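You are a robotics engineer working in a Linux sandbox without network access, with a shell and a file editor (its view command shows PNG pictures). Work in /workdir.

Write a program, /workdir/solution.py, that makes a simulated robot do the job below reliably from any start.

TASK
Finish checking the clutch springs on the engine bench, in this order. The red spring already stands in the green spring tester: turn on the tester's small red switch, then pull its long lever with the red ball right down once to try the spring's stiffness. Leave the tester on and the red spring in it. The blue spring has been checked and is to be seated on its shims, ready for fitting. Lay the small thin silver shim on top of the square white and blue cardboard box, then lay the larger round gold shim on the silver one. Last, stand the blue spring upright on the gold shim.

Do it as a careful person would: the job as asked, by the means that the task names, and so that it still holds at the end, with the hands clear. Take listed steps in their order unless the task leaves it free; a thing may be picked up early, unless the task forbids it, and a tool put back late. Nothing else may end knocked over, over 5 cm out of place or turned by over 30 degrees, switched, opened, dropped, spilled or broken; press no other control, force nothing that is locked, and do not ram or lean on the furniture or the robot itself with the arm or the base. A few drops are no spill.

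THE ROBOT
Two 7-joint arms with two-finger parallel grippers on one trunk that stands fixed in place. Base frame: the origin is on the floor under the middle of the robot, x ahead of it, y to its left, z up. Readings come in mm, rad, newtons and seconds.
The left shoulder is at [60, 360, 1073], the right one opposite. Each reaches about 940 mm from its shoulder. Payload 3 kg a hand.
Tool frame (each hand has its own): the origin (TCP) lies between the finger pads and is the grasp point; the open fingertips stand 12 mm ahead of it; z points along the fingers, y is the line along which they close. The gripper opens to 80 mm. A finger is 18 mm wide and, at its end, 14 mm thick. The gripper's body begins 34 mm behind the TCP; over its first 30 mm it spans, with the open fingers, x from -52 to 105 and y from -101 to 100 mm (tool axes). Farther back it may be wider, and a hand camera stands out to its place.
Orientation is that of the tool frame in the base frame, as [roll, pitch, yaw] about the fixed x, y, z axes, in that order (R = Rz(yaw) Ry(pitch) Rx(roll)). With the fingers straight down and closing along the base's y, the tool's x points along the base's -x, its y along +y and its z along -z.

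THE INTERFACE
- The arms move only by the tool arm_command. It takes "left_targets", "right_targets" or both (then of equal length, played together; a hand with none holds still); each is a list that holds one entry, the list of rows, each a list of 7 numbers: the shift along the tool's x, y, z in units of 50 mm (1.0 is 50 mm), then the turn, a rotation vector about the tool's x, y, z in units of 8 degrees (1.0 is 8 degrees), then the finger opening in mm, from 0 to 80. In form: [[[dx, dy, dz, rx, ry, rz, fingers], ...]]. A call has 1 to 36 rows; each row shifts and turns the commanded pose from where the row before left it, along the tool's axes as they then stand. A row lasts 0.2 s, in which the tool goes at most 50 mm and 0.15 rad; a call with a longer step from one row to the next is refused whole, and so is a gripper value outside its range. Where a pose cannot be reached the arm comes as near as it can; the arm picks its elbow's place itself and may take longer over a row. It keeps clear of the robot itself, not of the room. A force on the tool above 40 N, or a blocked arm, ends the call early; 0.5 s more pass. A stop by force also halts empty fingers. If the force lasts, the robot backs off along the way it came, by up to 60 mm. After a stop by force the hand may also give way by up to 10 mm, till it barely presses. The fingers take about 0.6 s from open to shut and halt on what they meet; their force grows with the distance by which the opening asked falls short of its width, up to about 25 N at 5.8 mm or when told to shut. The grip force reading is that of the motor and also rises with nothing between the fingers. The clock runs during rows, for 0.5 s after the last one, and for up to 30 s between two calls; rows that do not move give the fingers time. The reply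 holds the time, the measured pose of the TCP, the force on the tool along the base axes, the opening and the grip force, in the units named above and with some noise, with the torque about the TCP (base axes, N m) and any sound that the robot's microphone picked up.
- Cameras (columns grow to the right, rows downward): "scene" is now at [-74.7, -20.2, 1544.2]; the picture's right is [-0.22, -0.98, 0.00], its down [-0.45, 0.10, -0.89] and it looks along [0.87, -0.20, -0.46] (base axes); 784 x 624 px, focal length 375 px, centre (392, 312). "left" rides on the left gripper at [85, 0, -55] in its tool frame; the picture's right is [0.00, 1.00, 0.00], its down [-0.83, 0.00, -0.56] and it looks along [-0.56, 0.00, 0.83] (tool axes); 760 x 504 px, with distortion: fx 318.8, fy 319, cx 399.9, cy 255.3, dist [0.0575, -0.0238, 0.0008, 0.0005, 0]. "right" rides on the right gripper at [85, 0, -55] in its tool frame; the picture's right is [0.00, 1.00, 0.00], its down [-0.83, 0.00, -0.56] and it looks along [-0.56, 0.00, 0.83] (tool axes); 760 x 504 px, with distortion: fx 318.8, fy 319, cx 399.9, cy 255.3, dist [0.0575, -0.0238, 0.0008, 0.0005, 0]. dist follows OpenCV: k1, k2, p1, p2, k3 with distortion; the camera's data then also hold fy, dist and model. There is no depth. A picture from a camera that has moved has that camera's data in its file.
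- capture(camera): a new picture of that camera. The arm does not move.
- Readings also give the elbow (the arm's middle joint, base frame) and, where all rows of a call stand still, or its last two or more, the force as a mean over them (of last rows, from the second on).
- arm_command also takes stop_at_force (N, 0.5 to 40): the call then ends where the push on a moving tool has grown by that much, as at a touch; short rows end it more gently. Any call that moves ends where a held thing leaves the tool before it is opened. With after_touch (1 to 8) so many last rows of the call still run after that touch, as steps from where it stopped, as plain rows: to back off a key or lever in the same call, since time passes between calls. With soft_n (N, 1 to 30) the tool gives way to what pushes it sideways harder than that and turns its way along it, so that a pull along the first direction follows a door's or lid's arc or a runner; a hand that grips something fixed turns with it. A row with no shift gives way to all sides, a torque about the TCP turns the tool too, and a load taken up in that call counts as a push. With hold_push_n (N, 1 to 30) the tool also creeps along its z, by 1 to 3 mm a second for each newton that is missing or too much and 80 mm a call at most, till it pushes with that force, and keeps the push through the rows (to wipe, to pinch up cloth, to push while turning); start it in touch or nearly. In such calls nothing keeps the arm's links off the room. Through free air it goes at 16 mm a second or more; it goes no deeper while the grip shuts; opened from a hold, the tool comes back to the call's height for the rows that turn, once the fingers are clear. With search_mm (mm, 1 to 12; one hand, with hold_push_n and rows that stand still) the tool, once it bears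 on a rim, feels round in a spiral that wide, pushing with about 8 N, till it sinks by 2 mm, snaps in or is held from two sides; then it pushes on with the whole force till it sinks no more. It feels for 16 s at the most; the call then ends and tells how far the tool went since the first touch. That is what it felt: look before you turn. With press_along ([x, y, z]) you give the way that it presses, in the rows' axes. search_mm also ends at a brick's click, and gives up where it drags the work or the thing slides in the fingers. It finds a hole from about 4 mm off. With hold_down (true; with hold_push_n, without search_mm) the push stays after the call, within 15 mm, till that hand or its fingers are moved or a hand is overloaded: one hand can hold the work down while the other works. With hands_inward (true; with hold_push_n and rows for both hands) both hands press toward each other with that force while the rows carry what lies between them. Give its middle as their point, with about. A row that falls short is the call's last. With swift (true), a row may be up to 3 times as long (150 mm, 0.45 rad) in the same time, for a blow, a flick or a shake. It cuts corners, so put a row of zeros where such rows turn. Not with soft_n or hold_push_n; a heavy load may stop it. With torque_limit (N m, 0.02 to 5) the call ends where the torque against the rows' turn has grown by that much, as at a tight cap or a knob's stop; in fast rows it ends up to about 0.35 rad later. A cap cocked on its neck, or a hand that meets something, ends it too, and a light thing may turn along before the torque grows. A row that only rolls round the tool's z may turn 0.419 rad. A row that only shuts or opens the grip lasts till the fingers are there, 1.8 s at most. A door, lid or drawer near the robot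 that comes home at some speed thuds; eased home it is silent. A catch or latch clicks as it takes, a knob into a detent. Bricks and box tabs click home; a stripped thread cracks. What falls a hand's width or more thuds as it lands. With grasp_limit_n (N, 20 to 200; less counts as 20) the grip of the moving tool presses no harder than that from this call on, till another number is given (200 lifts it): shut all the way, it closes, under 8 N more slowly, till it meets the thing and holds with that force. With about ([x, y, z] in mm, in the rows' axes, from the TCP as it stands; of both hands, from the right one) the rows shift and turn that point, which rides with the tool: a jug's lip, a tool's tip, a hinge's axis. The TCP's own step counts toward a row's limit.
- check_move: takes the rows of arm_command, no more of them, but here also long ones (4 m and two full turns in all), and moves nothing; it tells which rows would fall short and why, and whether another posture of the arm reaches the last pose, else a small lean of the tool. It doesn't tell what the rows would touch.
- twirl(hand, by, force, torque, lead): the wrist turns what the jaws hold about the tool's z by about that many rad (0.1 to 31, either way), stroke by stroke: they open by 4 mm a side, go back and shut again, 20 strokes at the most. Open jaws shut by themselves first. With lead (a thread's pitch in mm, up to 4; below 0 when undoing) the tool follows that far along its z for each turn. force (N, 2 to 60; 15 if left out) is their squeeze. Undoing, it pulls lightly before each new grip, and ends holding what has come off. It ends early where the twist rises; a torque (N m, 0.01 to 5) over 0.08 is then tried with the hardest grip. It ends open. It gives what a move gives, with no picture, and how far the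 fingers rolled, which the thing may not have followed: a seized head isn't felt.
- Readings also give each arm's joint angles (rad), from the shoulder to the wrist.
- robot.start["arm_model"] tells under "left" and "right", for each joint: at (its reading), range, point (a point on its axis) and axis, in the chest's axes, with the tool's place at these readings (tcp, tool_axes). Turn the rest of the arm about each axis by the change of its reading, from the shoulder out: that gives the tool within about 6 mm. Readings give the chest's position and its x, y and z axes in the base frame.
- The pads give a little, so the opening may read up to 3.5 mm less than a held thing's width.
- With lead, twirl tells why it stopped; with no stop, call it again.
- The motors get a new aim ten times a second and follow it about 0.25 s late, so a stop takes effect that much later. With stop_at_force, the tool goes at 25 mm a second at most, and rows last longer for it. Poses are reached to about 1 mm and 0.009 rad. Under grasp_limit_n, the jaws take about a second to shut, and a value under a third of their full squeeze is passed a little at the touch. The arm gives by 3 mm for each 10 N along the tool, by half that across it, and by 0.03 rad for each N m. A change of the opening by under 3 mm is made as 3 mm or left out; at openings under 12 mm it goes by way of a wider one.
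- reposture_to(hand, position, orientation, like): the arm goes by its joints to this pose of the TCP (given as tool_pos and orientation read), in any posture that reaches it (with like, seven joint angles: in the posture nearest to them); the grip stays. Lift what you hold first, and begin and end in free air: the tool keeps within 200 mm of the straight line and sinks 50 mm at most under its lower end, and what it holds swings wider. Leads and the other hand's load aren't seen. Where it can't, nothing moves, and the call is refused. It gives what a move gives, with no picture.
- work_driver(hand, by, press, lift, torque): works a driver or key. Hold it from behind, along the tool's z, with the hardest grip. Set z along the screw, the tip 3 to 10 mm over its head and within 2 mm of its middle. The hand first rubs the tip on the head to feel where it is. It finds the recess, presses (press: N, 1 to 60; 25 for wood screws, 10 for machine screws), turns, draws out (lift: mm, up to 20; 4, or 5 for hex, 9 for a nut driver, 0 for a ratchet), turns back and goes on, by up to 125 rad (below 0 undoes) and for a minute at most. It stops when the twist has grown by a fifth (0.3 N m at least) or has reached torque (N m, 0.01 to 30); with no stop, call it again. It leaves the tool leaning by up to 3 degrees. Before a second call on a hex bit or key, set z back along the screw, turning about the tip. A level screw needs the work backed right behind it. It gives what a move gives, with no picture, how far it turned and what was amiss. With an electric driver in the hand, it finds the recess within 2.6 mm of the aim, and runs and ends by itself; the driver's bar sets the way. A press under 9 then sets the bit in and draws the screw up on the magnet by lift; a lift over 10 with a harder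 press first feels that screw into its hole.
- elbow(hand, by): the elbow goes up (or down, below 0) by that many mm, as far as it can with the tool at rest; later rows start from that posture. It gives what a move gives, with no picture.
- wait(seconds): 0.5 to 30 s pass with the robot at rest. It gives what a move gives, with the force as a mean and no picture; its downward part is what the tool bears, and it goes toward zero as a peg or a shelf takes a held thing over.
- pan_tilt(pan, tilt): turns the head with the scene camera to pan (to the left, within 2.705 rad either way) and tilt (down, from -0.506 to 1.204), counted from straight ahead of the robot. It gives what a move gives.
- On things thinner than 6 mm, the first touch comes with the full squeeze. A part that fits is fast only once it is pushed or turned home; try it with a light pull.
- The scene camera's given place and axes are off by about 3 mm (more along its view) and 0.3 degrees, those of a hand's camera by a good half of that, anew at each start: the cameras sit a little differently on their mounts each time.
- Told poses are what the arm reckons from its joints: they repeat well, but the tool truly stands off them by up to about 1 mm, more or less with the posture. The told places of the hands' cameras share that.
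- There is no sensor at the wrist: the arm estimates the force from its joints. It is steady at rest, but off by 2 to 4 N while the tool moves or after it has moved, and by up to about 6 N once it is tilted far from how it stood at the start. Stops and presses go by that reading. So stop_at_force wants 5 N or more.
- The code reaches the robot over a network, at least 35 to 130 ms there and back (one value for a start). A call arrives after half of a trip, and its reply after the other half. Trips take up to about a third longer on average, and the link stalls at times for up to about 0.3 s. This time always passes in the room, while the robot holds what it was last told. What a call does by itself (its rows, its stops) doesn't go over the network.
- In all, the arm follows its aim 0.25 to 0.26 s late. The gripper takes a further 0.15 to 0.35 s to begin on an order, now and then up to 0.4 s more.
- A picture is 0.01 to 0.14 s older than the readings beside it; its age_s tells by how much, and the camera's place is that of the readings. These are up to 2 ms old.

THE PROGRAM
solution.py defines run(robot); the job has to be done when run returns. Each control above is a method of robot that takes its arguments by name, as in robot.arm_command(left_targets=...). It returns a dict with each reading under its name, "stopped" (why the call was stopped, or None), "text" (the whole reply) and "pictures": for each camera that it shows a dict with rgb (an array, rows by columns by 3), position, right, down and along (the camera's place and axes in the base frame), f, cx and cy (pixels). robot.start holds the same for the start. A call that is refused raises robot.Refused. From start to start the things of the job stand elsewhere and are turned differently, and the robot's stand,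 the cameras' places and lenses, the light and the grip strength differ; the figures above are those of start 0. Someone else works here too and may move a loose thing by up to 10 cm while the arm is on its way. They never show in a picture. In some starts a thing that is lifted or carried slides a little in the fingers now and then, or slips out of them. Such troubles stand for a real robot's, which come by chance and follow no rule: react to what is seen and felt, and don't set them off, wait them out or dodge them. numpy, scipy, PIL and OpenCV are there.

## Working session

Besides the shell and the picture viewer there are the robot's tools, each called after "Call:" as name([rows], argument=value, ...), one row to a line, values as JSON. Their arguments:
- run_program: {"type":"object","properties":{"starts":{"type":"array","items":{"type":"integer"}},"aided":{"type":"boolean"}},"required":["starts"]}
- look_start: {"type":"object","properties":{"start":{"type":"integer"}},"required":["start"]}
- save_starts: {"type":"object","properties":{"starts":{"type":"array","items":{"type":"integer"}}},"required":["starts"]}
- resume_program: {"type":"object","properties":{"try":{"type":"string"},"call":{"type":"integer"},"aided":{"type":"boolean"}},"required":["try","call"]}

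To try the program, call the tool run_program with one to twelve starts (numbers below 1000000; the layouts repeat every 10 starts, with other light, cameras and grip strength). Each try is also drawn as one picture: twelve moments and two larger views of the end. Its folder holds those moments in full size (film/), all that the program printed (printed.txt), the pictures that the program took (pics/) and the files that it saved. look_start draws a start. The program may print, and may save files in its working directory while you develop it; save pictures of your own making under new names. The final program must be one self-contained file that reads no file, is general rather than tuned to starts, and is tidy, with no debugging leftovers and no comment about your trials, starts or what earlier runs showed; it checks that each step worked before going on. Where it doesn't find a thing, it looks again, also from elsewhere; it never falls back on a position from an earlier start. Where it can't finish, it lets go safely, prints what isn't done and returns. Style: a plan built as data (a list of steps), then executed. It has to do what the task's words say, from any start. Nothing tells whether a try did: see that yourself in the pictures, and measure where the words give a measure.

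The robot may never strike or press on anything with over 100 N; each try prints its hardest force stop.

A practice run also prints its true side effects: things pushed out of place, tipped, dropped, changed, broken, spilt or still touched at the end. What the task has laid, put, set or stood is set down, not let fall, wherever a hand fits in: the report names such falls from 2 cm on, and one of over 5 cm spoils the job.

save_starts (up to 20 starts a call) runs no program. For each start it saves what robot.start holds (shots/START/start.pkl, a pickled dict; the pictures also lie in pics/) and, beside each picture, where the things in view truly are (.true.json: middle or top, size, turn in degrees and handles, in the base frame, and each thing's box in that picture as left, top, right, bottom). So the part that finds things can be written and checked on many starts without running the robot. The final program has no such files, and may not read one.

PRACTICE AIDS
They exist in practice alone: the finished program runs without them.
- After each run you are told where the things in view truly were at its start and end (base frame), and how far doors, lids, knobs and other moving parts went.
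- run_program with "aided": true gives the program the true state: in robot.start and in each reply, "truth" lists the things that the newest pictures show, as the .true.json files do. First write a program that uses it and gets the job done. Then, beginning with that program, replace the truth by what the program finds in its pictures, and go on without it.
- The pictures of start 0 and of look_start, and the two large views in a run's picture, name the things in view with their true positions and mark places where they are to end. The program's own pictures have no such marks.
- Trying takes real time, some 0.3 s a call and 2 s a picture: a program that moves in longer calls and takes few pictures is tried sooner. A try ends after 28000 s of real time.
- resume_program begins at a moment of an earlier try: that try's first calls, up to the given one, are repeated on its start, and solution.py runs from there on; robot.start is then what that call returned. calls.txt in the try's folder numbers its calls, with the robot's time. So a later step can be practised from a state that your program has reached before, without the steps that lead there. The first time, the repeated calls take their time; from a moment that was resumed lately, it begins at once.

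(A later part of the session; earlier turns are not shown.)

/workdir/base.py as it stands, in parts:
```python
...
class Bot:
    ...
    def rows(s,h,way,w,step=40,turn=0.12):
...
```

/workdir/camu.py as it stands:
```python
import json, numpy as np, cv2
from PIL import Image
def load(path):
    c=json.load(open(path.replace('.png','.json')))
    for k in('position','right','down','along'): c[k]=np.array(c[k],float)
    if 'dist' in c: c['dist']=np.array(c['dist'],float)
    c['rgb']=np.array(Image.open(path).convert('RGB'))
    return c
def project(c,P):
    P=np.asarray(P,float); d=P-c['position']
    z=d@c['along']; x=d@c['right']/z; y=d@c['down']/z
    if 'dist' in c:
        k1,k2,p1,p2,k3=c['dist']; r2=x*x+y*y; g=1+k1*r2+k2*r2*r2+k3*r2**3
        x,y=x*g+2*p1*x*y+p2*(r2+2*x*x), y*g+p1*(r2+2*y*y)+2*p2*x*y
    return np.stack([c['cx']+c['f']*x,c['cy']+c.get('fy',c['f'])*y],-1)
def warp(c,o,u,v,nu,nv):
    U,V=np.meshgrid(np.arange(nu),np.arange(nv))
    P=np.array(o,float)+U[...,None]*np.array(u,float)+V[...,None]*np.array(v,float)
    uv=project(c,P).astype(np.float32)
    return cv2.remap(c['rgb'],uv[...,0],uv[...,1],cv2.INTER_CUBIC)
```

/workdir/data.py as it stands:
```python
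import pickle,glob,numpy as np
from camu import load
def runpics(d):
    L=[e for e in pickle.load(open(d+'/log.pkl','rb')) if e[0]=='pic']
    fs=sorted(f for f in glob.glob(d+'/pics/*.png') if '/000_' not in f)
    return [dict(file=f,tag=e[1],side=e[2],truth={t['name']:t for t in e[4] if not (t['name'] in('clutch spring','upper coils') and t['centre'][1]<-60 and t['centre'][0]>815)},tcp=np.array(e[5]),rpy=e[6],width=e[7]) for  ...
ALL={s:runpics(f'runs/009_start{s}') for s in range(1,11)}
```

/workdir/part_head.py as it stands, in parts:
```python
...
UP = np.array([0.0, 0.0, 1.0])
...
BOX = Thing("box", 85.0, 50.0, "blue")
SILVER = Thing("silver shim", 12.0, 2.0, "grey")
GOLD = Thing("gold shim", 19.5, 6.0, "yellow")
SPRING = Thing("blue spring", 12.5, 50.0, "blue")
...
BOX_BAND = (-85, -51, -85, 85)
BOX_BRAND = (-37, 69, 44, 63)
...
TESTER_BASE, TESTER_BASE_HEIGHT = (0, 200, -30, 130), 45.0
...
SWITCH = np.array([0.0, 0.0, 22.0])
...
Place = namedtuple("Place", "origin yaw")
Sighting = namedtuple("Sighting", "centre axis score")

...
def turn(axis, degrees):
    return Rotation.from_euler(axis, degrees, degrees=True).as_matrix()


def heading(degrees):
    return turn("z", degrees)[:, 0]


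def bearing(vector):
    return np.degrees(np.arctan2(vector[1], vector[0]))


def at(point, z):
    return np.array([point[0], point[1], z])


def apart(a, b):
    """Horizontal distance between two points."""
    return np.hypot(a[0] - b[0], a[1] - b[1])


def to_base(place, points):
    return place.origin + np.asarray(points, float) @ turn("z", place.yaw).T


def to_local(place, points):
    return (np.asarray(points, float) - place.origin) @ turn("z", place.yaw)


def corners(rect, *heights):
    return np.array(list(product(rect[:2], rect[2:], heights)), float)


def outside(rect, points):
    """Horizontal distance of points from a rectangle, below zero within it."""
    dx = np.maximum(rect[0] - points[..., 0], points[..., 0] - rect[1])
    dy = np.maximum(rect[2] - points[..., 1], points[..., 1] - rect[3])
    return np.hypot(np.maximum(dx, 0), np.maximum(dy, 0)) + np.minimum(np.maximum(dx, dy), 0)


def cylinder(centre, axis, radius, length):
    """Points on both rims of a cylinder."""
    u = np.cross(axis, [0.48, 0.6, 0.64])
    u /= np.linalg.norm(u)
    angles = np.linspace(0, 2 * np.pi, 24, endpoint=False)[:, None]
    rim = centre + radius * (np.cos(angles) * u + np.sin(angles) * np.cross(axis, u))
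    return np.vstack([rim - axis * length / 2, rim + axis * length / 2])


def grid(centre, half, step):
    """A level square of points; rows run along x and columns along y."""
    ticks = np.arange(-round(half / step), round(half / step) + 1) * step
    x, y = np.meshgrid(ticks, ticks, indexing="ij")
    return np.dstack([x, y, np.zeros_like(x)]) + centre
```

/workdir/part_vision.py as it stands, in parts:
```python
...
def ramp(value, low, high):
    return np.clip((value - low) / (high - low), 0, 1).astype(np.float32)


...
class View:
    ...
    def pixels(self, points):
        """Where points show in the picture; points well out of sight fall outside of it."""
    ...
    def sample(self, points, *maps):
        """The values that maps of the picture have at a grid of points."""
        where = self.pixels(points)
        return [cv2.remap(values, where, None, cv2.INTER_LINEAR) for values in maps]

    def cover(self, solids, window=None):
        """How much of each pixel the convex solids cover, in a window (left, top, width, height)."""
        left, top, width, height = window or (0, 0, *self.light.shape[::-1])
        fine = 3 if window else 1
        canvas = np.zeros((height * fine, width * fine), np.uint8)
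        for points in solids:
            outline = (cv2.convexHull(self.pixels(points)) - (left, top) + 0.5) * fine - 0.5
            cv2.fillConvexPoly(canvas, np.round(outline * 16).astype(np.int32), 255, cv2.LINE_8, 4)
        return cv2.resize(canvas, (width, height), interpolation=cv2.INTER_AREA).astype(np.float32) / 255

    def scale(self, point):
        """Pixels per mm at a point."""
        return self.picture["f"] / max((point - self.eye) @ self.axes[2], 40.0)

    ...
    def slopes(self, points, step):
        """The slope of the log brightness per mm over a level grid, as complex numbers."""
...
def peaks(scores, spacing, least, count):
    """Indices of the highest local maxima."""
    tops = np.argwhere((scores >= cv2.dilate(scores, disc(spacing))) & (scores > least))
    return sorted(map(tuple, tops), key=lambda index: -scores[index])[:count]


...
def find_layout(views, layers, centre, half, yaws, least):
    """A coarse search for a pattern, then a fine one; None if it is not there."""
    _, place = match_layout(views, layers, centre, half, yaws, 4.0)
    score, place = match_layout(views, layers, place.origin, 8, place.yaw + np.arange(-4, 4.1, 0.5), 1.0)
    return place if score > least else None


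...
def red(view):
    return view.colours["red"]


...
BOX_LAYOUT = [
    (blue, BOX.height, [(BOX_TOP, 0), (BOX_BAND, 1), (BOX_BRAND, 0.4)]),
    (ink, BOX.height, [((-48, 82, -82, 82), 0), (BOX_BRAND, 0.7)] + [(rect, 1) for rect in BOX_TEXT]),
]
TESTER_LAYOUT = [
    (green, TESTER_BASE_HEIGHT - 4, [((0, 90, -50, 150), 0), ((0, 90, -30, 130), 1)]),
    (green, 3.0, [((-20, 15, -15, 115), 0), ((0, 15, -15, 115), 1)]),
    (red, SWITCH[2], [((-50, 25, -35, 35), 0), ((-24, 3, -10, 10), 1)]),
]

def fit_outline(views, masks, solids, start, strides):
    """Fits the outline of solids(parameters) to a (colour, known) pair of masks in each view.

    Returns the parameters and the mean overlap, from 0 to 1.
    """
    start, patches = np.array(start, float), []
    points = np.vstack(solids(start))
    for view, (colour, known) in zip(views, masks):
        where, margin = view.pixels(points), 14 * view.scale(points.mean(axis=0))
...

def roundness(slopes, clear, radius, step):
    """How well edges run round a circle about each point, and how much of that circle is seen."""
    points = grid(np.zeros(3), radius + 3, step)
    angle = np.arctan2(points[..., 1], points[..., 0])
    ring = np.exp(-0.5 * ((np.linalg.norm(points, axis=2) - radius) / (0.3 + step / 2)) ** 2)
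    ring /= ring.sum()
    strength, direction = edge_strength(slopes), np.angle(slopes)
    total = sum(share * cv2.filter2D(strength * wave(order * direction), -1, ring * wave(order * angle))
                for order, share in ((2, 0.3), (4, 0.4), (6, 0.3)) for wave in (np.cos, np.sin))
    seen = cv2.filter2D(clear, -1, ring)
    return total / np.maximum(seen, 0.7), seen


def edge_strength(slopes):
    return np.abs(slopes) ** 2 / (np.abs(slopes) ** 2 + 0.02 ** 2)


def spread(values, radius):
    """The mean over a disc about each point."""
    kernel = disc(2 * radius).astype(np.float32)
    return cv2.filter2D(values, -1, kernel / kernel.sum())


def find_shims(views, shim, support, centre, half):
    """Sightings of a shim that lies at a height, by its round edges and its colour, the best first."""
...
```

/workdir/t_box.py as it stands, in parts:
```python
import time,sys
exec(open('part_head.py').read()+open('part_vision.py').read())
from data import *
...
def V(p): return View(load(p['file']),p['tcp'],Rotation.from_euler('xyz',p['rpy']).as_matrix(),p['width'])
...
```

```bash
cd /workdir; cat >> part_vision.py <<'E'


def box_blues(box, eye):
    """The blue parts of the box that face a camera, as solids with a margin."""
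    top, rects = BOX.height, [BOX_BAND, BOX_BRAND, (85, 85, -85, 85), (-85, 85, 85, 85), (-85, 85, -85, -85)]
    parts = [corners(np.add(rect, (-4, 4, -4, 4)), top) for rect in rects]
    parts += [corners((side * 82, side * 89, -89, 89), 0, top) for side in (-1, 1)
              if side * to_local(box, eye)[0] > 80]
    return [to_base(box, part) for part in parts]


def spring_masks(view, box, near):
    """The filled outlines of blue things in a view, and where the box or the fingers do not confuse them."""
    known = view.clear * (1 - view.cover(box_blues(box, view.eye))) if box else view.clear
    wire = ramp(view.blueness, 0.05, 0.15) * known
    reach = 9 * view.scale(near)
    swollen = cv2.distanceTransform((wire < 0.5).astype(np.uint8), cv2.DIST_L2, 5) < reach
    filled = cv2.distanceTransform(swollen.astype(np.uint8), cv2.DIST_L2, 5) > reach + 1
    return np.maximum(wire, filled), known


def spring_solid(centre, axis):
    return [cylinder(centre, axis, SPRING.radius, SPRING.height - 2)]


def find_springs(views, support, centre, half, box):
    """Sightings of the spring, standing or lying at a height, the best first."""
    masks = [spring_masks(view, box, at(centre, support + 25)) for view in views]
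    sightings = []
    for height, yaws in ((SPRING.height / 2, [None]), (SPRING.radius, [0, 60, 120])):
        points = grid(at(centre, support + height), half + 30, 3.0)
        total, weight = 0.0, 0.5
        for view, pair in zip(views, masks):
            colour, known = view.sample(points, *pair)
            total, weight = total + colour * known, weight + known
        blobs = spread(total / weight, 4) - spread(total / weight, 14)
        for index, yaw in product(peaks(blobs, 14, 0.12, 3 if half < 100 else 6), yaws):
            def placed(p):
                return at(p, support + height), UP if yaw is None else heading(p[2])
            start = [*points[index][:2]] + ([] if yaw is None else [yaw])
            best, overlap = fit_outline(views, masks, lambda p: spring_solid(*placed(p)), start,
                                        np.array([4, 4, 20])[:len(start)])
            sightings.append(Sighting(*placed(best), overlap))
    return sorted(sightings, key=lambda sighting: -sighting.score)
E
cat > t_spr.py <<'E'
from t_box import *
n='clutch spring'
def show(S,t,ax):
    good=[x for x in S if apart(x.centre,t)<10 and abs(x.axis@ax)>0.9]; alt=[x for x in S if apart(x.centre,t)<40 and abs(x.axis@ax)<=0.9]; bad=[x for x in S if apart(x.centre,t)>=40]
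    f=lambda L:L[0].score if L else 0
    return '%.2f/%.2f/%.2f e%.1f'%(f(good),f(alt),f(bad),apart(good[0].centre,t) if good else 9)
def tru(p):
    a,b=np.array(p['truth'][n]['centre']),np.array(p['truth']['upper coils']['centre']); return (a+b)/2,(b-a)/np.linalg.norm(b-a)
for s in range(1,11):
    P=ALL[s]; sv=[p for p in P if p['tag']=='survey']; b=[p['truth']['clutch kit box'] for p in P if 'clutch kit box' in p['truth']][0]
    box=find_layout([V(p) for p in sv],BOX_LAYOUT,b['centre'],20,[b['yaw']],0.3)
    t,ax=tru([p for p in sv if n in p['truth']][0]); t0=time.time()
    print(s,'survey',show(find_springs([V(p) for p in sv],880,[650,150],450,box),t,ax),'%.0fs'%(time.time()-t0),end=' |')
    for p in P:
        k=p['tag'].split()[0]
        if n in p['tag'] and k in('mid','hover','placed','after') and n in p['truth']:
            t,ax=tru(p); sup=p['truth'][n]['foot_top_z'][0]
            print(' ',k[0],show(find_springs([V(p)],sup,t,60,box),t,ax),end='')
    print()
E
python3 t_spr.py
```

```text
Traceback (most recent call last):
  File "/workdir/t_spr.py", line 12, in <module>
    t,ax=tru([p for p in sv if n in p['truth']][0]); t0=time.time()
         ~~~^^^^^^^^^^^^^^^^^^^^^^^^^^^^^^^^^^^^^^^
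  File "/workdir/t_spr.py", line 8, in tru
    a,b=np.array(p['truth'][n]['centre']),np.array(p['truth']['upper coils']['centre']); return (a+b)/2,(b-a)/np.linalg.norm(b-a)
                                                   ~~~~~~~~~~^^^^^^^^^^^^^^^
KeyError: 'upper coils'
```

```bash
cd /workdir; python3 - <<'E'
s=open('t_spr.py').read()
s=s.replace("    a,b=np.array(p['truth'][n]['centre']),np.array(p['truth']['upper coils']['centre']);","    a=np.array(p['truth'][n]['centre']); b=np.array(p['truth']['upper coils']['centre']) if p['truth'][n]['tilt']>45 else a+[0,0,25];")
open('t_spr.py','w').write(s)
E
python3 t_spr.py
```

```text
1 survey 0.90/0.71/0.71 e1.5 1s |  m 0.90/0.88/0.00 e1.8  h 0.87/0.88/0.00 e4.9  p 0.86/0.91/0.00 e4.0  a 0.79/0.92/0.00 e1.1
2 survey 0.88/0.67/0.70 e5.0 1s |  m 0.89/0.89/0.00 e2.8  h 0.87/0.89/0.00 e2.7  p 0.90/0.90/0.10 e7.5  a 0.94/0.93/0.00 e8.1
3 survey 0.90/0.66/0.72 e0.9 1s |  m 0.93/0.92/0.00 e1.3  h 0.94/0.88/0.75 e0.5  p 0.92/0.85/0.00 e0.7  a 0.86/0.92/0.00 e1.8
4 survey 0.90/0.66/0.72 e2.3 1s |  m 0.90/0.92/0.00 e1.2  h 0.92/0.88/0.00 e2.3  p 0.93/0.92/0.00 e4.5  a 0.88/0.91/0.00 e5.6
5 survey 0.86/0.56/0.69 e1.9 1s |  m 0.91/0.89/0.00 e2.3  h 0.00/0.94/0.00 e9.0  m 0.91/0.90/0.00 e2.4  h 0.89/0.88/0.00 e2.4  p 0.91/0.89/0.00 e1.7  a 0.95/0.93/0.00 e1.1
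6 survey 0.79/0.48/0.68 e3.6 1s |  m 0.83/0.91/0.00 e3.5  h 0.87/0.89/0.00 e7.4  m 0.84/0.91/0.00 e3.7  h 0.91/0.88/0.00 e7.5  p 0.82/0.88/0.00 e7.9  a 0.76/0.85/0.00 e2.5
7 survey 0.78/0.63/0.73 e2.0 1s |  m 0.82/0.86/0.00 e3.1  h 0.00/0.88/0.00 e9.0  m 0.91/0.86/0.00 e5.2  h 0.94/0.66/0.00 e5.9  p 0.93/0.71/0.72 e5.5  a 0.90/0.74/0.00 e6.9
8 survey 0.85/0.63/0.65 e1.5 1s |  m 0.88/0.89/0.00 e2.3  h 0.94/0.84/0.00 e3.6  p 0.90/0.85/0.00 e4.8  a 0.84/0.93/0.00 e4.3
9 survey 0.88/0.62/0.74 e2.6 1s |  m 0.94/0.92/0.00 e1.3  h 0.93/0.88/0.00 e0.7  p 0.91/0.89/0.00 e2.4  a 0.89/0.91/0.00 e2.9
10 survey 0.83/0.75/0.68 e1.4 1s |  m 0.84/0.74/0.00 e1.7  h 0.84/0.85/0.00 e2.4  p 0.91/0.91/0.00 e6.3  a 0.92/0.90/0.00 e8.0
```

```bash
cd /workdir; cat > t_v.py <<'E'
from t_box import *
from camu import warp
from PIL import Image
n='clutch spring'; out=[]
for s in (1,2,3,6,8,10):
    p=[p for p in ALL[s] if p['tag']=='hover clutch spring'][-1]; v=V(p); t=p['truth'][n]; c=np.array(t['centre'][:2]+[880.])
    d=c-v.eye; side=np.cross(d,UP); side/=np.linalg.norm(side)
    w=warp(v.picture,c+UP*66-side*20,side/7,-UP/7,280,560).copy()
    for z in (0,25,50): cv2.line(w,(0,(66-z)*7),(280,(66-z)*7),(255,255,0))
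    for y in (-12.5,12.5): cv2.line(w,(int((20+y)*7),0),(int((20+y)*7),560),(255,255,0))
    cv2.putText(w,'%d yaw-az %.0f'%(s,(t['yaw']-bearing(d)+180)%360-180),(2,14),0,0.5,(255,0,255)); out.append(w)
Image.fromarray(np.hstack(out)).save('v/a.png')
E
python3 t_v.py
```

```text
(no output)
```

View /workdir/v/a.png

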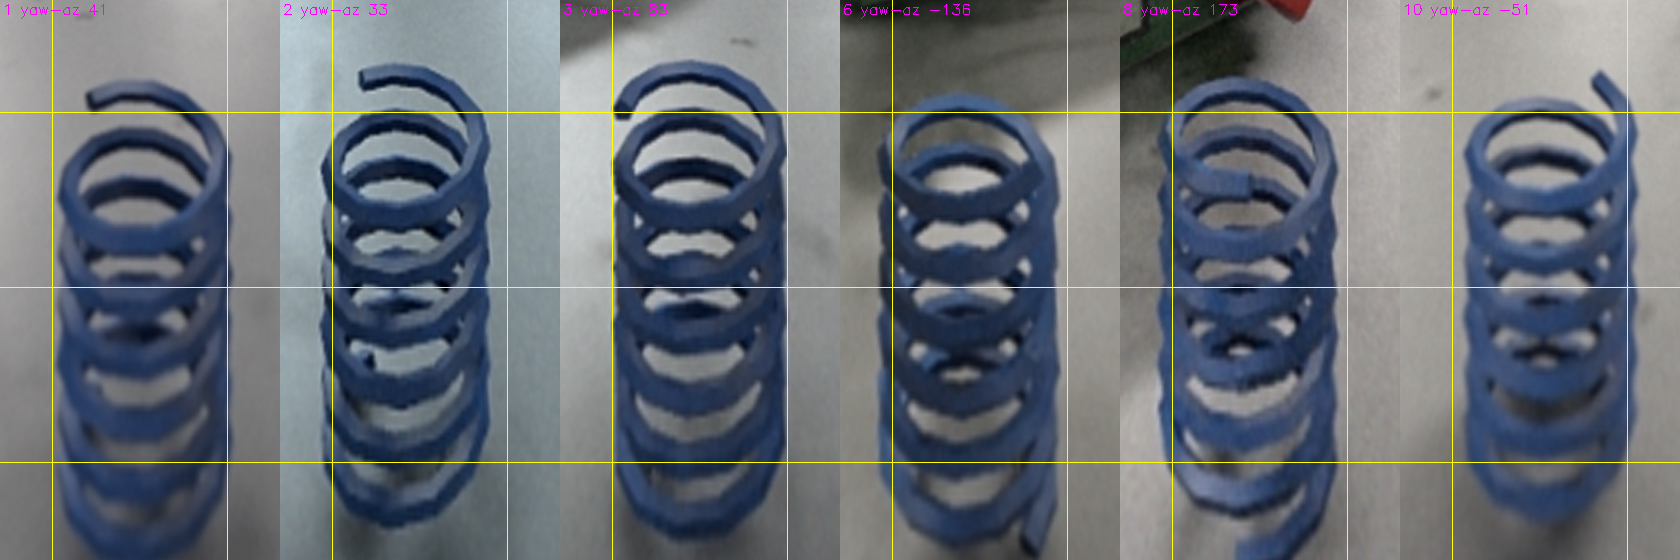

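```bash
cd /workdir; cat > t_h.py <<'E'
from t_box import *
n='clutch spring'
def helix(c,phase,R,turns,L,hand):
    t=np.linspace(-.5,.5,73); a=np.radians(phase)+hand*2*np.pi*turns*t
    return c+np.stack([R*np.cos(a),R*np.sin(a),L*t],1)
def draw(v,pts,w,win):
    l,t,W,H=win; cv=np.zeros((H*3,W*3),np.uint8)
    uv=(v.pixels(pts)-(l,t)+.5)*3-.5
    cv2.polylines(cv,[np.round(uv*16).astype(np.int32)],False,255,max(1,int(round(w*v.scale(pts.mean(0))*3))),cv2.LINE_8,4)
    return cv2.resize(cv,(W,H),interpolation=cv2.INTER_AREA)/255.
for s in (1,2,3,4,6,8,9,10):
    p=[p for p in ALL[s] if p['tag']=='hover clutch spring'][-1]; v=V(p); t=p['truth'][n]; c=np.array(t['centre'][:2]+[905.])
    u=v.pixels(c[None])[0].astype(int); win=(u[0]-70,u[1]-100,140,200); m=ramp(v.blueness,.08,.3)[win[1]:win[1]+200,win[0]:win[0]+140]
    res=[]
    for hand in (1,-1):
      for ph in range(0,360,60):
        def f(q):
            d=draw(v,helix(c+[q[0],q[1],0],ph+q[2]*20,11+q[3]*.3,6+q[4]*.1,47+q[5],hand),3+q[6]*.4,win); sh=np.minimum(d,m).sum(); return -sh/(d.sum()+m.sum()-sh)
        r=minimize(f,np.zeros(7),method='Nelder-Mead',options=dict(initial_simplex=np.vstack([np.zeros(7),np.eye(7)*1.5]),maxfev=500))
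        q=r.x; res.append((round(-r.fun,2),hand,q[:2].round(1),round((ph+q[2]*20-t['yaw'])%360),round(11+q[3]*.3,1),round(6+q[4]*.1,2),round(47+q[5],1),round(3+q[6]*.4,1)))
    res.sort(key=lambda r:-r[0]); print(s,*res[0],'|',[r[0] for r in res if r[1]!=res[0][1]][0])
E
python3 t_h.py
```

```text
1 0.74 1 [-1.2  0.4] 36 10.9 6.16 46.9 2.1 | 0.63
2 0.7 1 [2.6 0.5] 3 10.8 6.11 46.5 2.5 | 0.57
3 0.8 1 [ 1.4 -1.1] 339 11.2 6.11 47.5 2.1 | 0.64
4 0.75 1 [ 1.8 -0.6] 14 10.9 6.15 46.4 2.4 | 0.66
6 0.79 1 [-0.1  2. ] 21 11.2 5.9 46.7 2.5 | 0.69
8 0.77 1 [1.4 1.1] 354 11.4 5.95 46.3 2.3 | 0.65
9 0.75 1 [-0.2 -0.8] 351 11.1 6.09 47.7 2.2 | 0.62
10 0.75 1 [-0.4 -1.8] 349 11.1 6.09 46.9 2.1 | 0.65
```

```bash
cd /workdir; python3 - <<'E'
s=open('part_vision.py').read()
a=s.index('    def cover('); b=s.index('    def scale(')
s=s[:a]+'''    def cover(self, shapes, window=None, wire=0.0):
        """How much of each pixel of a window (left, top, width, height) some shapes cover.

        A shape is the points of a convex solid or, with a wire thickness, of a bent wire.
        """
        left, top, width, height = window or (0, 0, *self.light.shape[::-1])
        fine = 3 if window else 1
        canvas = np.zeros((height * fine, width * fine), np.uint8)
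        for points in shapes:
            path = np.round(((self.pixels(points) - (left, top) + 0.5) * fine - 0.5) * 16).astype(np.int32)
            if wire:
                thickness = int(np.ceil(wire * fine * self.scale(points.mean(axis=0))))
                cv2.polylines(canvas, [path], False, 255, thickness, cv2.LINE_8, 4)
            else:
                cv2.fillConvexPoly(canvas, cv2.convexHull(path), 255, cv2.LINE_8, 4)
        return cv2.resize(canvas, (width, height), interpolation=cv2.INTER_AREA).astype(np.float32) / 255

'''+s[b:]
a=s.index('def fit_outline'); b=s.index('def roundness')
s=s[:a]+'''def fit_outline(views, masks, shapes, start, strides, wire=0.0):
    """Fits shapes(parameters) to a (colour, known) pair of masks in each view.

    Returns the parameters and the mean overlap, from 0 to 1.
    """
    start, patches = np.array(start, float), []
    points = np.vstack(shapes(start))
    for view, (colour, known) in zip(views, masks):
        where, margin = view.pixels(points), 12 * view.scale(points.mean(axis=0))
        left, top = np.maximum(where.min(axis=0) - margin, 0).astype(int)
        right, bottom = np.minimum(where.max(axis=0) + margin, known.shape[::-1]).astype(int)
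        if right > left and bottom > top:
            window, known = (left, top, right - left, bottom - top), known[top:bottom, left:right]
            if (view.cover([points], window) * known).sum() > 0.35 * cv2.contourArea(cv2.convexHull(where)):
                patches.append((view, window, known, colour[top:bottom, left:right] * known))
    if not patches:
        return start, 0.0

    def mismatch(offsets):
        posed, overlaps = shapes(start + offsets * strides), []
        for view, window, known, colour in patches:
            cover = view.cover(posed, window, wire) * known
            shared = np.minimum(cover, colour).sum()
            overlaps.append(shared / (cover.sum() + colour.sum() - shared + 1e-6))
        return -np.mean(overlaps)

    simplex = np.vstack([np.zeros(len(start)), np.eye(len(start))])
    best = minimize(mismatch, simplex[0], method="Nelder-Mead",
                    options={"initial_simplex": simplex, "xatol": 0.05, "fatol": 2e-3, "maxfev": 200})
    return start + best.x * strides, -best.fun


'''+s[b:]
a=s.index('def spring_masks'); 
s=s[:a]+'''def unconfused(view, box):
    """Where in a view neither the fingers nor the blue of the box can be mixed up with the spring."""
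    return view.clear * (1 - view.cover(box_blues(box, view.eye))) if box else view.clear


def filled_blue(view, known, near):
    """The blue of a view with the gaps between coils filled in."""
    wire = ramp(view.blueness, 0.05, 0.15) * known
    reach = 9 * view.scale(near)
    swollen = cv2.distanceTransform((wire < 0.5).astype(np.uint8), cv2.DIST_L2, 5) < reach
    return np.maximum(wire, cv2.distanceTransform(swollen.astype(np.uint8), cv2.DIST_L2, 5) > reach + 1)


def find_springs(views, support, centre, half, box):
    """Rough sightings of the spring, standing or lying at a height, by its outline, the best first."""
    knowns = [unconfused(view, box) for view in views]
    masks = [(filled_blue(view, known, at(centre, support + 25)), known) for view, known in zip(views, knowns)]
    sightings = []
    for height, yaws in ((SPRING.height / 2, [None]), (SPRING.radius, [0, 60, 120])):
        points = grid(at(centre, support + height), half + 30, 3.0)
        total, weight = 0.0, 0.5
        for view, pair in zip(views, masks):
            colour, known = view.sample(points, *pair)
            total, weight = total + colour * known, weight + known
        blobs = spread(total / weight, 4) - spread(total / weight, 14)
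        for index, yaw in product(peaks(blobs, 14, 0.12, 3 if half < 100 else 8), yaws):
            def posed(p):
                return at(p, support + height), UP if yaw is None else heading(p[2])
            start = [*points[index][:2]] + ([] if yaw is None else [yaw])
            best, overlap = fit_outline(views, masks, lambda p: [cylinder(*posed(p), SPRING.radius, SPRING.height - 2)],
                                        start, np.array([4, 4, 20])[:len(start)])
            sightings.append(Sighting(*posed(best), overlap))
    return sorted(sightings, key=lambda sighting: -sighting.score)


def fit_coils(view, box, posed, strides):
    """Fits the spring's wire to a near view; posed(offsets) gives its centre and axis."""
    known = unconfused(view, box)
    centre, axis = posed(np.zeros(len(strides)))
    inside = view.cover([cylinder(centre, axis, SPRING.radius, SPRING.height)]) * known > 0.5
    if not inside.any():
        return Sighting(centre, axis, 0.0)
    level = max(np.percentile(view.blueness[inside], 80), 0.1)
    masks = [(ramp(view.blueness, 0.3 * level, 0.8 * level), known)]

    def coils(p):
        middle, along = posed(p[1:])
        rise = np.linspace(-0.5, 0.5, 73)[:, None]
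        return [circle(middle + 47 * rise * along, along, 11.1, np.radians(p[0]) + 12 * np.pi * rise)]

    fits = [fit_outline([view], masks, coils, [phase] + [0] * len(strides), np.array([40, *strides]), 2.3)
            for phase in range(0, 360, 60)]
    best, overlap = max(fits, key=lambda fit: fit[1])
    return Sighting(*posed(best[1:]), overlap)


def refine_spring(view, box, rough):
    """Sharpens a rough sighting of the spring at rest."""
    if rough.axis[2] > 0.5:
        return fit_coils(view, box, lambda p: (rough.centre + at(p, 0), UP), [2, 2])
    return fit_coils(view, box, lambda p: (rough.centre + at(p, 0), turn("z", p[2]) @ rough.axis), [2, 2, 6])
'''
open('part_vision.py','w').write(s)
s=open('part_head.py').read()
a=s.index('def cylinder'); b=s.index('def grid')
s=s[:a]+'''def circle(centre, axis, radius, angles):
    """Points round an axis at a column of angles in radians."""
    u = np.cross(axis, [0.48, 0.6, 0.64])
    u /= np.linalg.norm(u)
    return centre + radius * (np.cos(angles) * u + np.sin(angles) * np.cross(axis, u))


def cylinder(centre, axis, radius, length):
    """Points on both rims of a cylinder."""
    rim = circle(centre, axis, radius, np.linspace(0, 2 * np.pi, 24, endpoint=False)[:, None])
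    return np.vstack([rim - axis * length / 2, rim + axis * length / 2])


'''+s[b:]
open('part_head.py','w').write(s)
s=open('t_spr.py').read()
s=s[:s.index("    print(s,'survey'")]+'''    print(s,end=':')
    for p in P:
        k=p['tag'].split()[0]
        if n in p['tag'] and k in('mid','look','hover','placed','after') and n in p['truth']:
            t,ax=tru(p); sup=p['truth'][n]['foot_top_z'][0]; v=V(p)
            S=find_springs([v],sup,t,60,box); S=[[x for x in S if (x.axis[2]>.5)==u][:1] for u in(0,1)]
            print(' ',k[0],show(sorted([refine_spring(v,box,x) for x in S[0]+S[1]],key=lambda x:-x.score),t,ax).replace('/0.00 e',' e'),end='')
        if n in p['tag'] and k in('lifted','over') and p['width']>10:
            t,ax=tru(p); v=V(p); R=Rotation.from_euler('xyz',p['rpy']).as_matrix(); c0=p['tcp']+2*UP
            x=fit_coils(v,box,lambda q:(c0+R@q[:3],Rotation.from_rotvec(R[:,1]*q[3],degrees=True).apply(UP)),[4,1,2,6])
            print('  IN %.2f'%x.score,(R.T@(x.centre-t)).round(),'tilt %.0f'%np.degrees(np.arccos(x.axis[2])),end='')
    print(' %.0fs'%(time.time()-t0))
'''
open('t_spr.py','w').write(s)
E
python3 t_spr.py
```

```text
1:  m 0.75/0.55 e2.0  l 0.79/0.54 e0.5  h 0.76/0.48 e0.6  IN 0.54 [-2. -1.  3.] tilt 1  IN 0.62 [-3. -1.  2.] tilt 1  p 0.73/0.51 e0.6  a 0.69/0.63 e0.5 3s
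2:  m 0.79/0.56 e2.6  l 0.79/0.53 e3.5  h 0.72/0.46 e4.4  IN 0.58 [-6.  2.  0.] tilt 1  IN 0.67 [-6.  2.  2.] tilt 0  p 0.68/0.53 e5.8  a 0.66/0.62 e7.1 3s
3:  m 0.80/0.56 e2.2  l 0.82/0.57 e1.7  h 0.85/0.47 e2.0  IN 0.56 [-2.  0.  1.] tilt 1  IN 0.64 [-3.  0. -1.] tilt 1  p 0.79/0.44 e1.7  a 0.74/0.51 e3.8 3s
4:  m 0.78/0.57 e2.5  l 0.79/0.59 e2.5  h 0.80/0.48 e2.8  IN 0.54 [-6.  1.  2.] tilt 1  IN 0.64 [-6.  1.  4.] tilt 0  p 0.73/0.46 e2.5  a 0.72/0.55 e5.4 3s
5:  m 0.83/0.57 e2.7  l 0.83/0.54 e2.4  h 0.00/0.61 e9.0  m 0.81/0.57 e2.5  l 0.85/0.56 e2.3  h 0.82/0.50 e2.1  IN 0.70 [-1. -1. -2.] tilt 0  IN 0.74 [ 1. -1.  0.] tilt 0  p 0.82/0.59 e2.2  a 0.80/0.67 e1.3 4s
6:  m 0.79/0.53 e1.8  l 0.83/0.60 e1.9  h 0.77/0.40 e3.2  m 0.77/0.53 e2.1  l 0.84/0.61 e2.2  h 0.85/0.48 e2.1  IN 0.62 [ 0.  1. -0.] tilt 1  IN 0.60 [-1.  1. -3.] tilt 1  p 0.80/0.48 e1.6  a 0.78/0.59 e1.3 4s
7:  m 0.75/0.52 e2.3  l 0.79/0.56 e2.0  h 0.74/0.50 e0.9  m 0.68/0.60 e2.6  l 0.70/0.57 e1.2  h 0.68/0.47 e4.3  IN 0.48 [ 15.  -0. -14.] tilt 13  IN 0.63 [19. -0. -6.] tilt 42  p 0.67/0.00 e2.0  a 0.66/0.52 e3.1 4s
8:  m 0.80/0.54 e1.8  l 0.82/0.58 e1.9  h 0.82/0.43 e1.7  IN 0.62 [-2.  1. -1.] tilt 1  IN 0.66 [-3.  1. -1.] tilt 0  p 0.79/0.43 e1.7  a 0.75/0.54 e2.2 3s
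9:  m 0.77/0.56 e1.5  l 0.82/0.57 e1.1  h 0.82/0.45 e1.1  IN 0.50 [-2. -1. -1.] tilt 1  IN 0.72 [-1. -0. -2.] tilt 2  p 0.74/0.51 e1.4  a 0.71/0.55 e1.9 3s
10:  m 0.76/0.53 e1.8  l 0.79/0.55 e2.1  h 0.82/0.48 e2.2  IN 0.56 [-4. -2.  1.] tilt 0  IN 0.66 [-5. -2. -4.] tilt 1  p 0.72/0.54 e4.7  a 0.73/0.64 e5.6 3s
```

```bash
cd /workdir; cat > t_in.py <<'E'
from t_box import *
n='clutch spring'; g='ride height shim'; si='2.00 mm valve shim'
np.set_printoptions(suppress=True)
for s in range(1,11):
    P=ALL[s]; sv=[p for p in P if p['tag']=='survey']; b=[p['truth']['clutch kit box'] for p in P if 'clutch kit box' in p['truth']][0]
    print(s,end=': ')
    for p in P:
        k=p['tag'].split()[0]; T=p['truth']
        if k not in('over','placed'): continue
        v=V(p); R=Rotation.from_euler('xyz',p['rpy']).as_matrix()
        box=find_layout([v],BOX_LAYOUT,b['centre'],20,[b['yaw']],0.3)
        E=lambda a,n:(R.T@at(a-np.array(T[n]['centre']),0))[:2]
        if p['tag']=='over '+g and p['width']>10:
            t=np.array(T[g]['centre']); H=find_shims([v],GOLD,p['tcp'][2]-13.3,p['tcp'],15); S=find_shims([v],SILVER,930,T[si]['centre'],8)
            print('gold held %.2f'%H[0].score,E(H[0].centre,g).round(1),'silver',E(S[0].centre,si).round(1),end=' | ')
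        if p['tag']=='over '+n and p['width']>10 and s not in(5,7):
            c0=p['tcp']+2*UP; G=find_shims([v],GOLD,932,T[g]['centre'],8)
            x=fit_coils(v,box,lambda q:(c0+R@q[:3],Rotation.from_rotvec(R[:,1]*q[3],degrees=True).apply(UP)),[4,1,2,6])
            y=fit_coils(v,box,lambda q:(c0+at(R@at(q,0),0),UP),[4,1])
            print('spring %.2f'%x.score,E(x.centre-25*x.axis,n).round(1),'fixed z %.2f'%y.score,E(y.centre,n).round(1),'gold',E(G[0].centre,g).round(1),end=' | ')
        if p['tag']=='placed '+n and s not in(5,7):
            y=refine_spring(v,box,Sighting(np.array(T[n]['centre'])+12.5*UP,UP,0)); print('placed %.2f'%y.score,E(y.centre,n).round(1),end='')
    print()
E
python3 t_in.py
```

```text
1: gold held 0.50 [ 2.3 -0.4] silver [ 2.  -0.3] | spring 0.64 [-4.2 -1.3] fixed z 0.59 [-2.6 -1.4] gold [ 0.9 -0.4] | placed 0.74 [-0.6 -0.6]
2: gold held 0.54 [-0.9  2.2] silver [-3.3  1.1] | spring 0.67 [-6.   2.1] fixed z 0.59 [-5.1  2.2] gold [-2.3  2.4] | placed 0.69 [-5.1  2.6]
3: gold held 0.45 [-3.5 -0.1] silver [-1.6  0. ] | spring 0.64 [-2.7  0. ] fixed z 0.62 [-2.7 -0.1] gold [-1.4  0.5] | placed 0.78 [-2.1  0.2]
4: gold held 0.49 [-0.7  0.2] silver [-0.7  0.8] | spring 0.64 [-6.7  0.8] fixed z 0.59 [-5.7  0.8] gold [-1.8  0.7] | placed 0.75 [-2.9  0.3]
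5: 
6: gold held 0.44 [-0.6  1.6] silver [2.1 0.6] | spring 0.60 [-1.8  1.3] fixed z 0.55 [-2.4  1.2] gold [2.1 0.6] | placed 0.79 [0.7 1.2]
7: gold held 0.37 [2.1 0.2] silver [ 1.9 -0.8] | 
8: gold held 0.51 [-2.1  1.4] silver [-0.5  1.3] | spring 0.68 [-2.1  1.5] fixed z 0.65 [-3.   1.3] gold [-1.   1.5] | placed 0.78 [-0.6  1.8]
9: gold held 0.60 [-2.3 -0.6] silver [ 0.5 -0.5] | spring 0.72 [-1.3 -0.2] fixed z 0.67 [ 0. -1.] gold [-0.6 -1.5] | placed 0.74 [-0.4 -1.3]
10: gold held 0.53 [ 3.5 -1.5] silver [-0.5 -0.9] | spring 0.66 [-5.4 -2.4] fixed z 0.64 [-4.7 -2.5] gold [-1.  -1.7] | placed 0.73 [-2.1 -2. ]
```

```bash
cd /workdir; cat > t_v.py <<'E'
from t_box import *
from camu import warp
from PIL import Image
g='ride height shim'; si='2.00 mm valve shim'; rows=[]
for s,n in((5,g),(2,g),(10,g),(6,g),(1,si),(7,si)):
    row=[]
    for k in('mid','look'):
        p=[p for p in ALL[s] if p['tag']==k+' '+n][0]; v=V(p); c=np.array(p['truth'][n]['centre'][:2]+[883.])
        pts=grid(c,70,1.0)[::-1,::-1]; sl,cl=v.slopes(pts,1.0)
        row.append(cv2.resize(v.sample(pts,v.picture['rgb'])[0],None,fx=1.5,fy=1.5))
        a=np.abs(sl); m=np.dstack([a>0.02,a>0.035,a>0.06]).astype(np.uint8)*255
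        row.append(cv2.resize(m,None,fx=1.5,fy=1.5,interpolation=0))
    rows.append(np.hstack(row))
Image.fromarray(np.vstack([np.hstack(rows[i:i+2]) for i in(0,2,4)])).save('v/a.png')
E
python3 t_v.py
```

```text
(no output)
```

View /workdir/v/a.png

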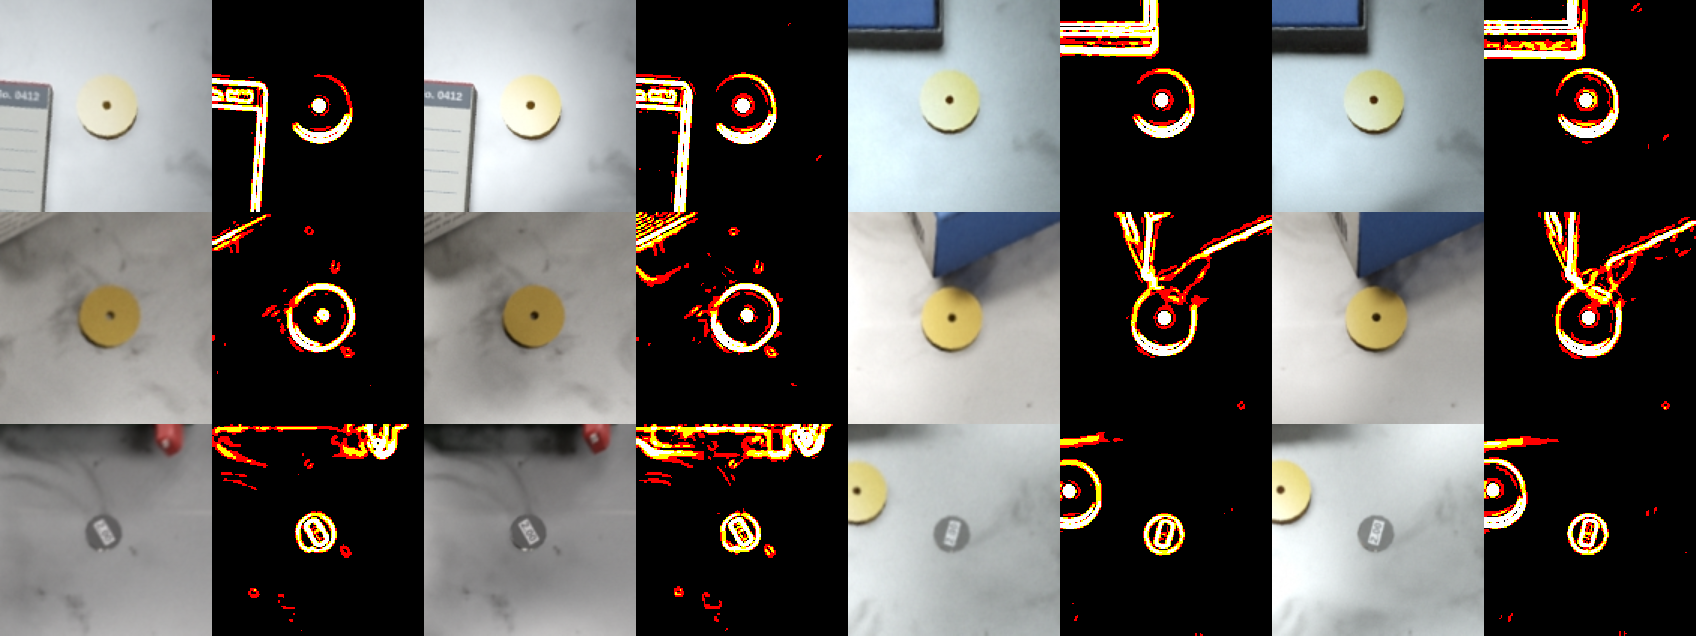

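```bash
cd /workdir; cat > t_v.py <<'E'
from t_box import *
from camu import warp
from PIL import Image
import glob
out=[]
def front(c,k): 
    w=warp(c,[k[0],k[1]+135,930],[0,-0.5,0],[0,0,-0.5],340,110).copy()
    for y in (0,50,100): cv2.line(w,((135-y)*2,0),((135-y)*2,6),(255,255,0))
    for z in (0,20,40): cv2.line(w,(0,(50-z)*2),(6,(50-z)*2),(255,255,0))
    return w
for s in (1,2,6,7,9):
    for i in (1,2): out.append(front(load(ALL[s][i]['file']),ALL[s][1]['truth']['spring tester switch']['pivot']))
fs=sorted(glob.glob('runs/004_start0/pics/*right.png'))
for f in fs[-5:]: out.append(front(load(f),[730,-220])); print(f,load(f)['position'])
Image.fromarray(np.vstack([np.hstack(out[i:i+5]) for i in(0,5,10)])).save('v/a.png')
import pickle
st=pickle.load(open('shots/0/start.pkl','rb')); print(st['arm_model']['left'])
E
python3 t_v.py
```

```text
runs/004_start0/pics/064_right.png [ 552.4 -215.7 1059.9]
runs/004_start0/pics/067_right.png [ 549.9 -215.9 1044. ]
runs/004_start0/pics/069_right.png [ 613.9 -215.7 1169.6]
runs/004_start0/pics/072_right.png [ 614.3 -215.4 1170.2]
runs/004_start0/pics/074_right.png [ 517.1 -215.3 1207. ]
{'at': [0.47805, -0.22899, 0.15725, 1.48266, 0.03526, 1.88356, 0.64158], 'range': [[-2.86234, 2.86234], [-1.72788, 1.72788], [-2.86234, 2.86234], [0.10472, 3.03687], [-2.86234, 2.86234], [-0.57596, 3.12414], [-3.64774, 2.07694]], 'point': [[60.0, 360.0, 0.0], [60.0, 360.0, 0.0], [-3.7, 393.0, 307.7], [60.8, 345.0, 326.2], [330.9, 138.9, 523.4], [330.9, 138.9, 523.4], [401.6, 86.3, 416.5]], 'axis': [[0.0, 0.0, -1.0], [0.4601, 0.8879, 0.0], [0.2016, -0.1045, -0.9739], [0.5898, 0.8068, 0.0356], [-0.7612, 0.5701, -0.3091], [0.5989, 0.8008, 0.002], [-0.0024, -0.0007, 1.0]], 'slides': [False, False, False, False, False, False, False], 'tcp': [401.8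, 86.4, 316.5], 'tool_axes': [[-1.0, 0.0006, -0.0024], [0.0006, 1.0, 0.0007], [0.0024, 0.0007, -1.0]]}
```

View /workdir/v/a.png

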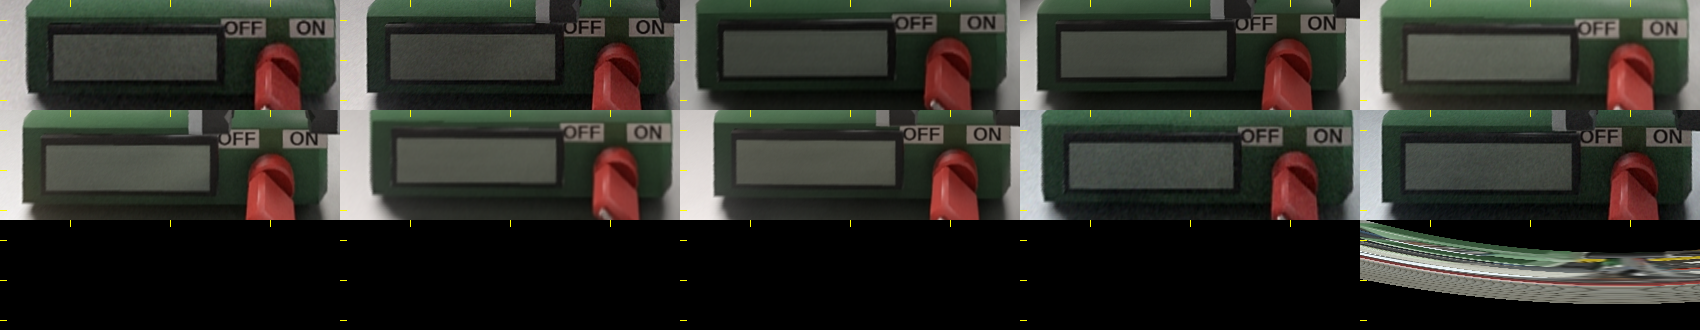

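```bash
cd /workdir; cat >> part_vision.py <<'E'


def square_up(view, place):
    """The tester's yaw, sharpened by the direction of the level edges of its base."""
    points = grid(to_base(place, [35, 50, TESTER_BASE_HEIGHT]), 95, 1.0)
    slopes, _ = view.slopes(points, 1.0)
    weight = edge_strength(slopes) ** 2 * (outside((-35, 80, -36, 136), to_local(place, points)) < 0)
    yaw = place.yaw
    for window in (8, 6, 4, 4, 4, 4):
        off = (np.degrees(np.angle(slopes)) - yaw + 45) % 90 - 45
        yaw += np.average(off, weights=weight * np.exp(-0.5 * (off / window) ** 2) + 1e-12)
    return yaw


def fit_switch(view, tester):
    """The tester's origin and the angle of the switch's blade (clockwise from upright) in a near view."""
    def knob(p):
        place = Place(tester.origin + at(p, 0), tester.yaw)
        blade = corners((-24, -6, -4, 4), -11, 11) @ turn("x", p[2]).T
        return [to_base(place, SWITCH + part) for part in (blade, cylinder([-3, 0, 0], heading(0), 11, 6))]

    fits = [fit_outline([view], [(red(view), view.clear)], knob, [0, 0, angle], np.array([3, 3, 15]))
            for angle in (-45, 0, 45)]
    best, overlap = max(fits, key=lambda fit: fit[1])
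    return tester.origin + at(best, 0), best[2], overlap
E
cat > t_k.py <<'E'
from t_box import *
n='clutch spring'
for s in range(1,11):
    P=ALL[s]; k=np.array(P[1]['truth']['spring tester switch']['pivot'])
    v=V(P[0]); pl=find_layout([v],TESTER_LAYOUT,[700,-200],300,range(-30,31,5),0.3)
    print(s,pl.yaw,'%.1f'%square_up(v,pl),end=' ')
    for p in P[1:3]:
        v=V(p); y=square_up(v,pl); o,a,q=fit_switch(v,Place(pl.origin,y)); print('| %.1f'%y,(o-k)[:2].round(1),'%.0f %.2f'%(a,q),end=' ')
    for p in P:
        if p['tag'] in('hover '+n,'lifted '+n,'over '+n) and n in p['truth']:
            t=p['truth'][n]; hy=bearing(-Rotation.from_euler('xyz',p['rpy']).as_matrix()[:,0]); print(p['tag'][0],round((t['yaw']-hy+45)%90-45),p['width'],end=' ')
    print()
E
python3 t_k.py
```

```text
1 0.5 0.7 | 0.2 [-3.8 -3.2] -45 0.89 | -0.1 [-3.6 -3.1] 136 0.90 h 41 52.8 l 41 34.6 o 41 34.6 
2 1.5 0.8 | 0.1 [-1.7  1. ] -47 0.93 | -0.1 [-1.9  0.9] 135 0.93 h 32 53.3 l 0 24.4 o -1 24.4 
3 1.0 0.4 | -0.1 [-4.7  1.1] -45 0.89 | 0.0 [-4.6  0.7] -41 0.87 h -7 52.9 l 1 24.8 o 0 24.8 
4 0.0 0.3 | -0.3 [-5.7 -1.5] 138 0.90 | -0.1 [-5.1 -1.3] -44 0.90 h 1 52.9 l 1 24.4 o 1 24.4 
5 0.0 -0.4 | -0.1 [-1.5  0.2] -47 0.90 | -0.4 [-1.4  0.1] -45 0.90 h 21 54.0 h 15 54.0 l 0 24.7 o 1 24.7 
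6 0.0 -0.2 | -0.0 [-3.8 -0.3] -45 0.88 | -0.1 [-3.9 -0.3] -43 0.88 h -40 55.8 h 44 55.8 l 44 34.9 o 43 34.9 
7 0.0 0.1 | -0.2 [-0.3 -2.3] -46 0.89 | -0.3 [-1.7 -2.2] -42 0.87 h -10 52.9 l -2 0.0 h -1 53.7 l 0 24.3 o 0 24.3 
8 3.0 0.5 | 0.3 [2.2 2.2] -51 0.92 | 0.1 [2.2 1.9] 132 0.91 h -7 55.7 l 1 24.6 o 1 24.6 
9 0.0 0.7 | -0.3 [-3.3 -1.9] 134 0.92 | -0.6 [-3.5 -1.8] 133 0.92 h -24 53.5 l -22 32.1 o -1 24.9 
10 2.0 0.4 | -0.3 [0.9 0.3] 131 0.92 | 0.0 [0.5 0.5] -49 0.92 h 39 55.8 l 39 34.4 o 39 34.4 
```

```bash
cd /workdir; python3 - <<'E'
s=open('part_vision.py').read()
s=s.replace('''    return Sighting(*posed(best[1:]), overlap)
''','''    centre, axis = posed(best[1:])
    return Sighting(centre, axis, overlap, bearing(coils(best)[0][0] - centre))
''')
open('part_vision.py','w').write(s)
s=open('part_head.py').read()
s=s.replace('''Sighting = namedtuple("Sighting", "centre axis score")''','''Sighting = namedtuple("Sighting", "centre axis score wire_end", defaults=[None])''')
open('part_head.py','w').write(s)
E
cat > t_ph.py <<'E'
from t_box import *
n='clutch spring'
for s in range(1,11):
    print(s,end=': ')
    for p in ALL[s]:
        if p['tag'] in('mid '+n,'look '+n,'hover '+n) and n in p['truth'] and p['truth'][n]['tilt']<10:
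            t=p['truth'][n]; x=refine_spring(V(p),None,Sighting(np.array(t['centre'])+[1,1,13],UP,0))
            print(p['tag'][0],round((x.wire_end-t['yaw']+180)%360-180),end='  ')
    print()
E
python3 t_ph.py
```

```text
1: m -9  l 85  h 84  
2: m -19  l 99  h 107  
3: m 49  l 19  h -11  
4: m 110  l 81  h 57  
5: m -10  l 5  h 154  m 1  l 3  h 15  
6: m 47  l 21  h 1  m 43  l 39  h 5  
7: m 0  l 18  h 76  
8: m 12  l -14  h -5  
9: m 73  l 10  h 10  
10: m -23  l 3  h 7  
```

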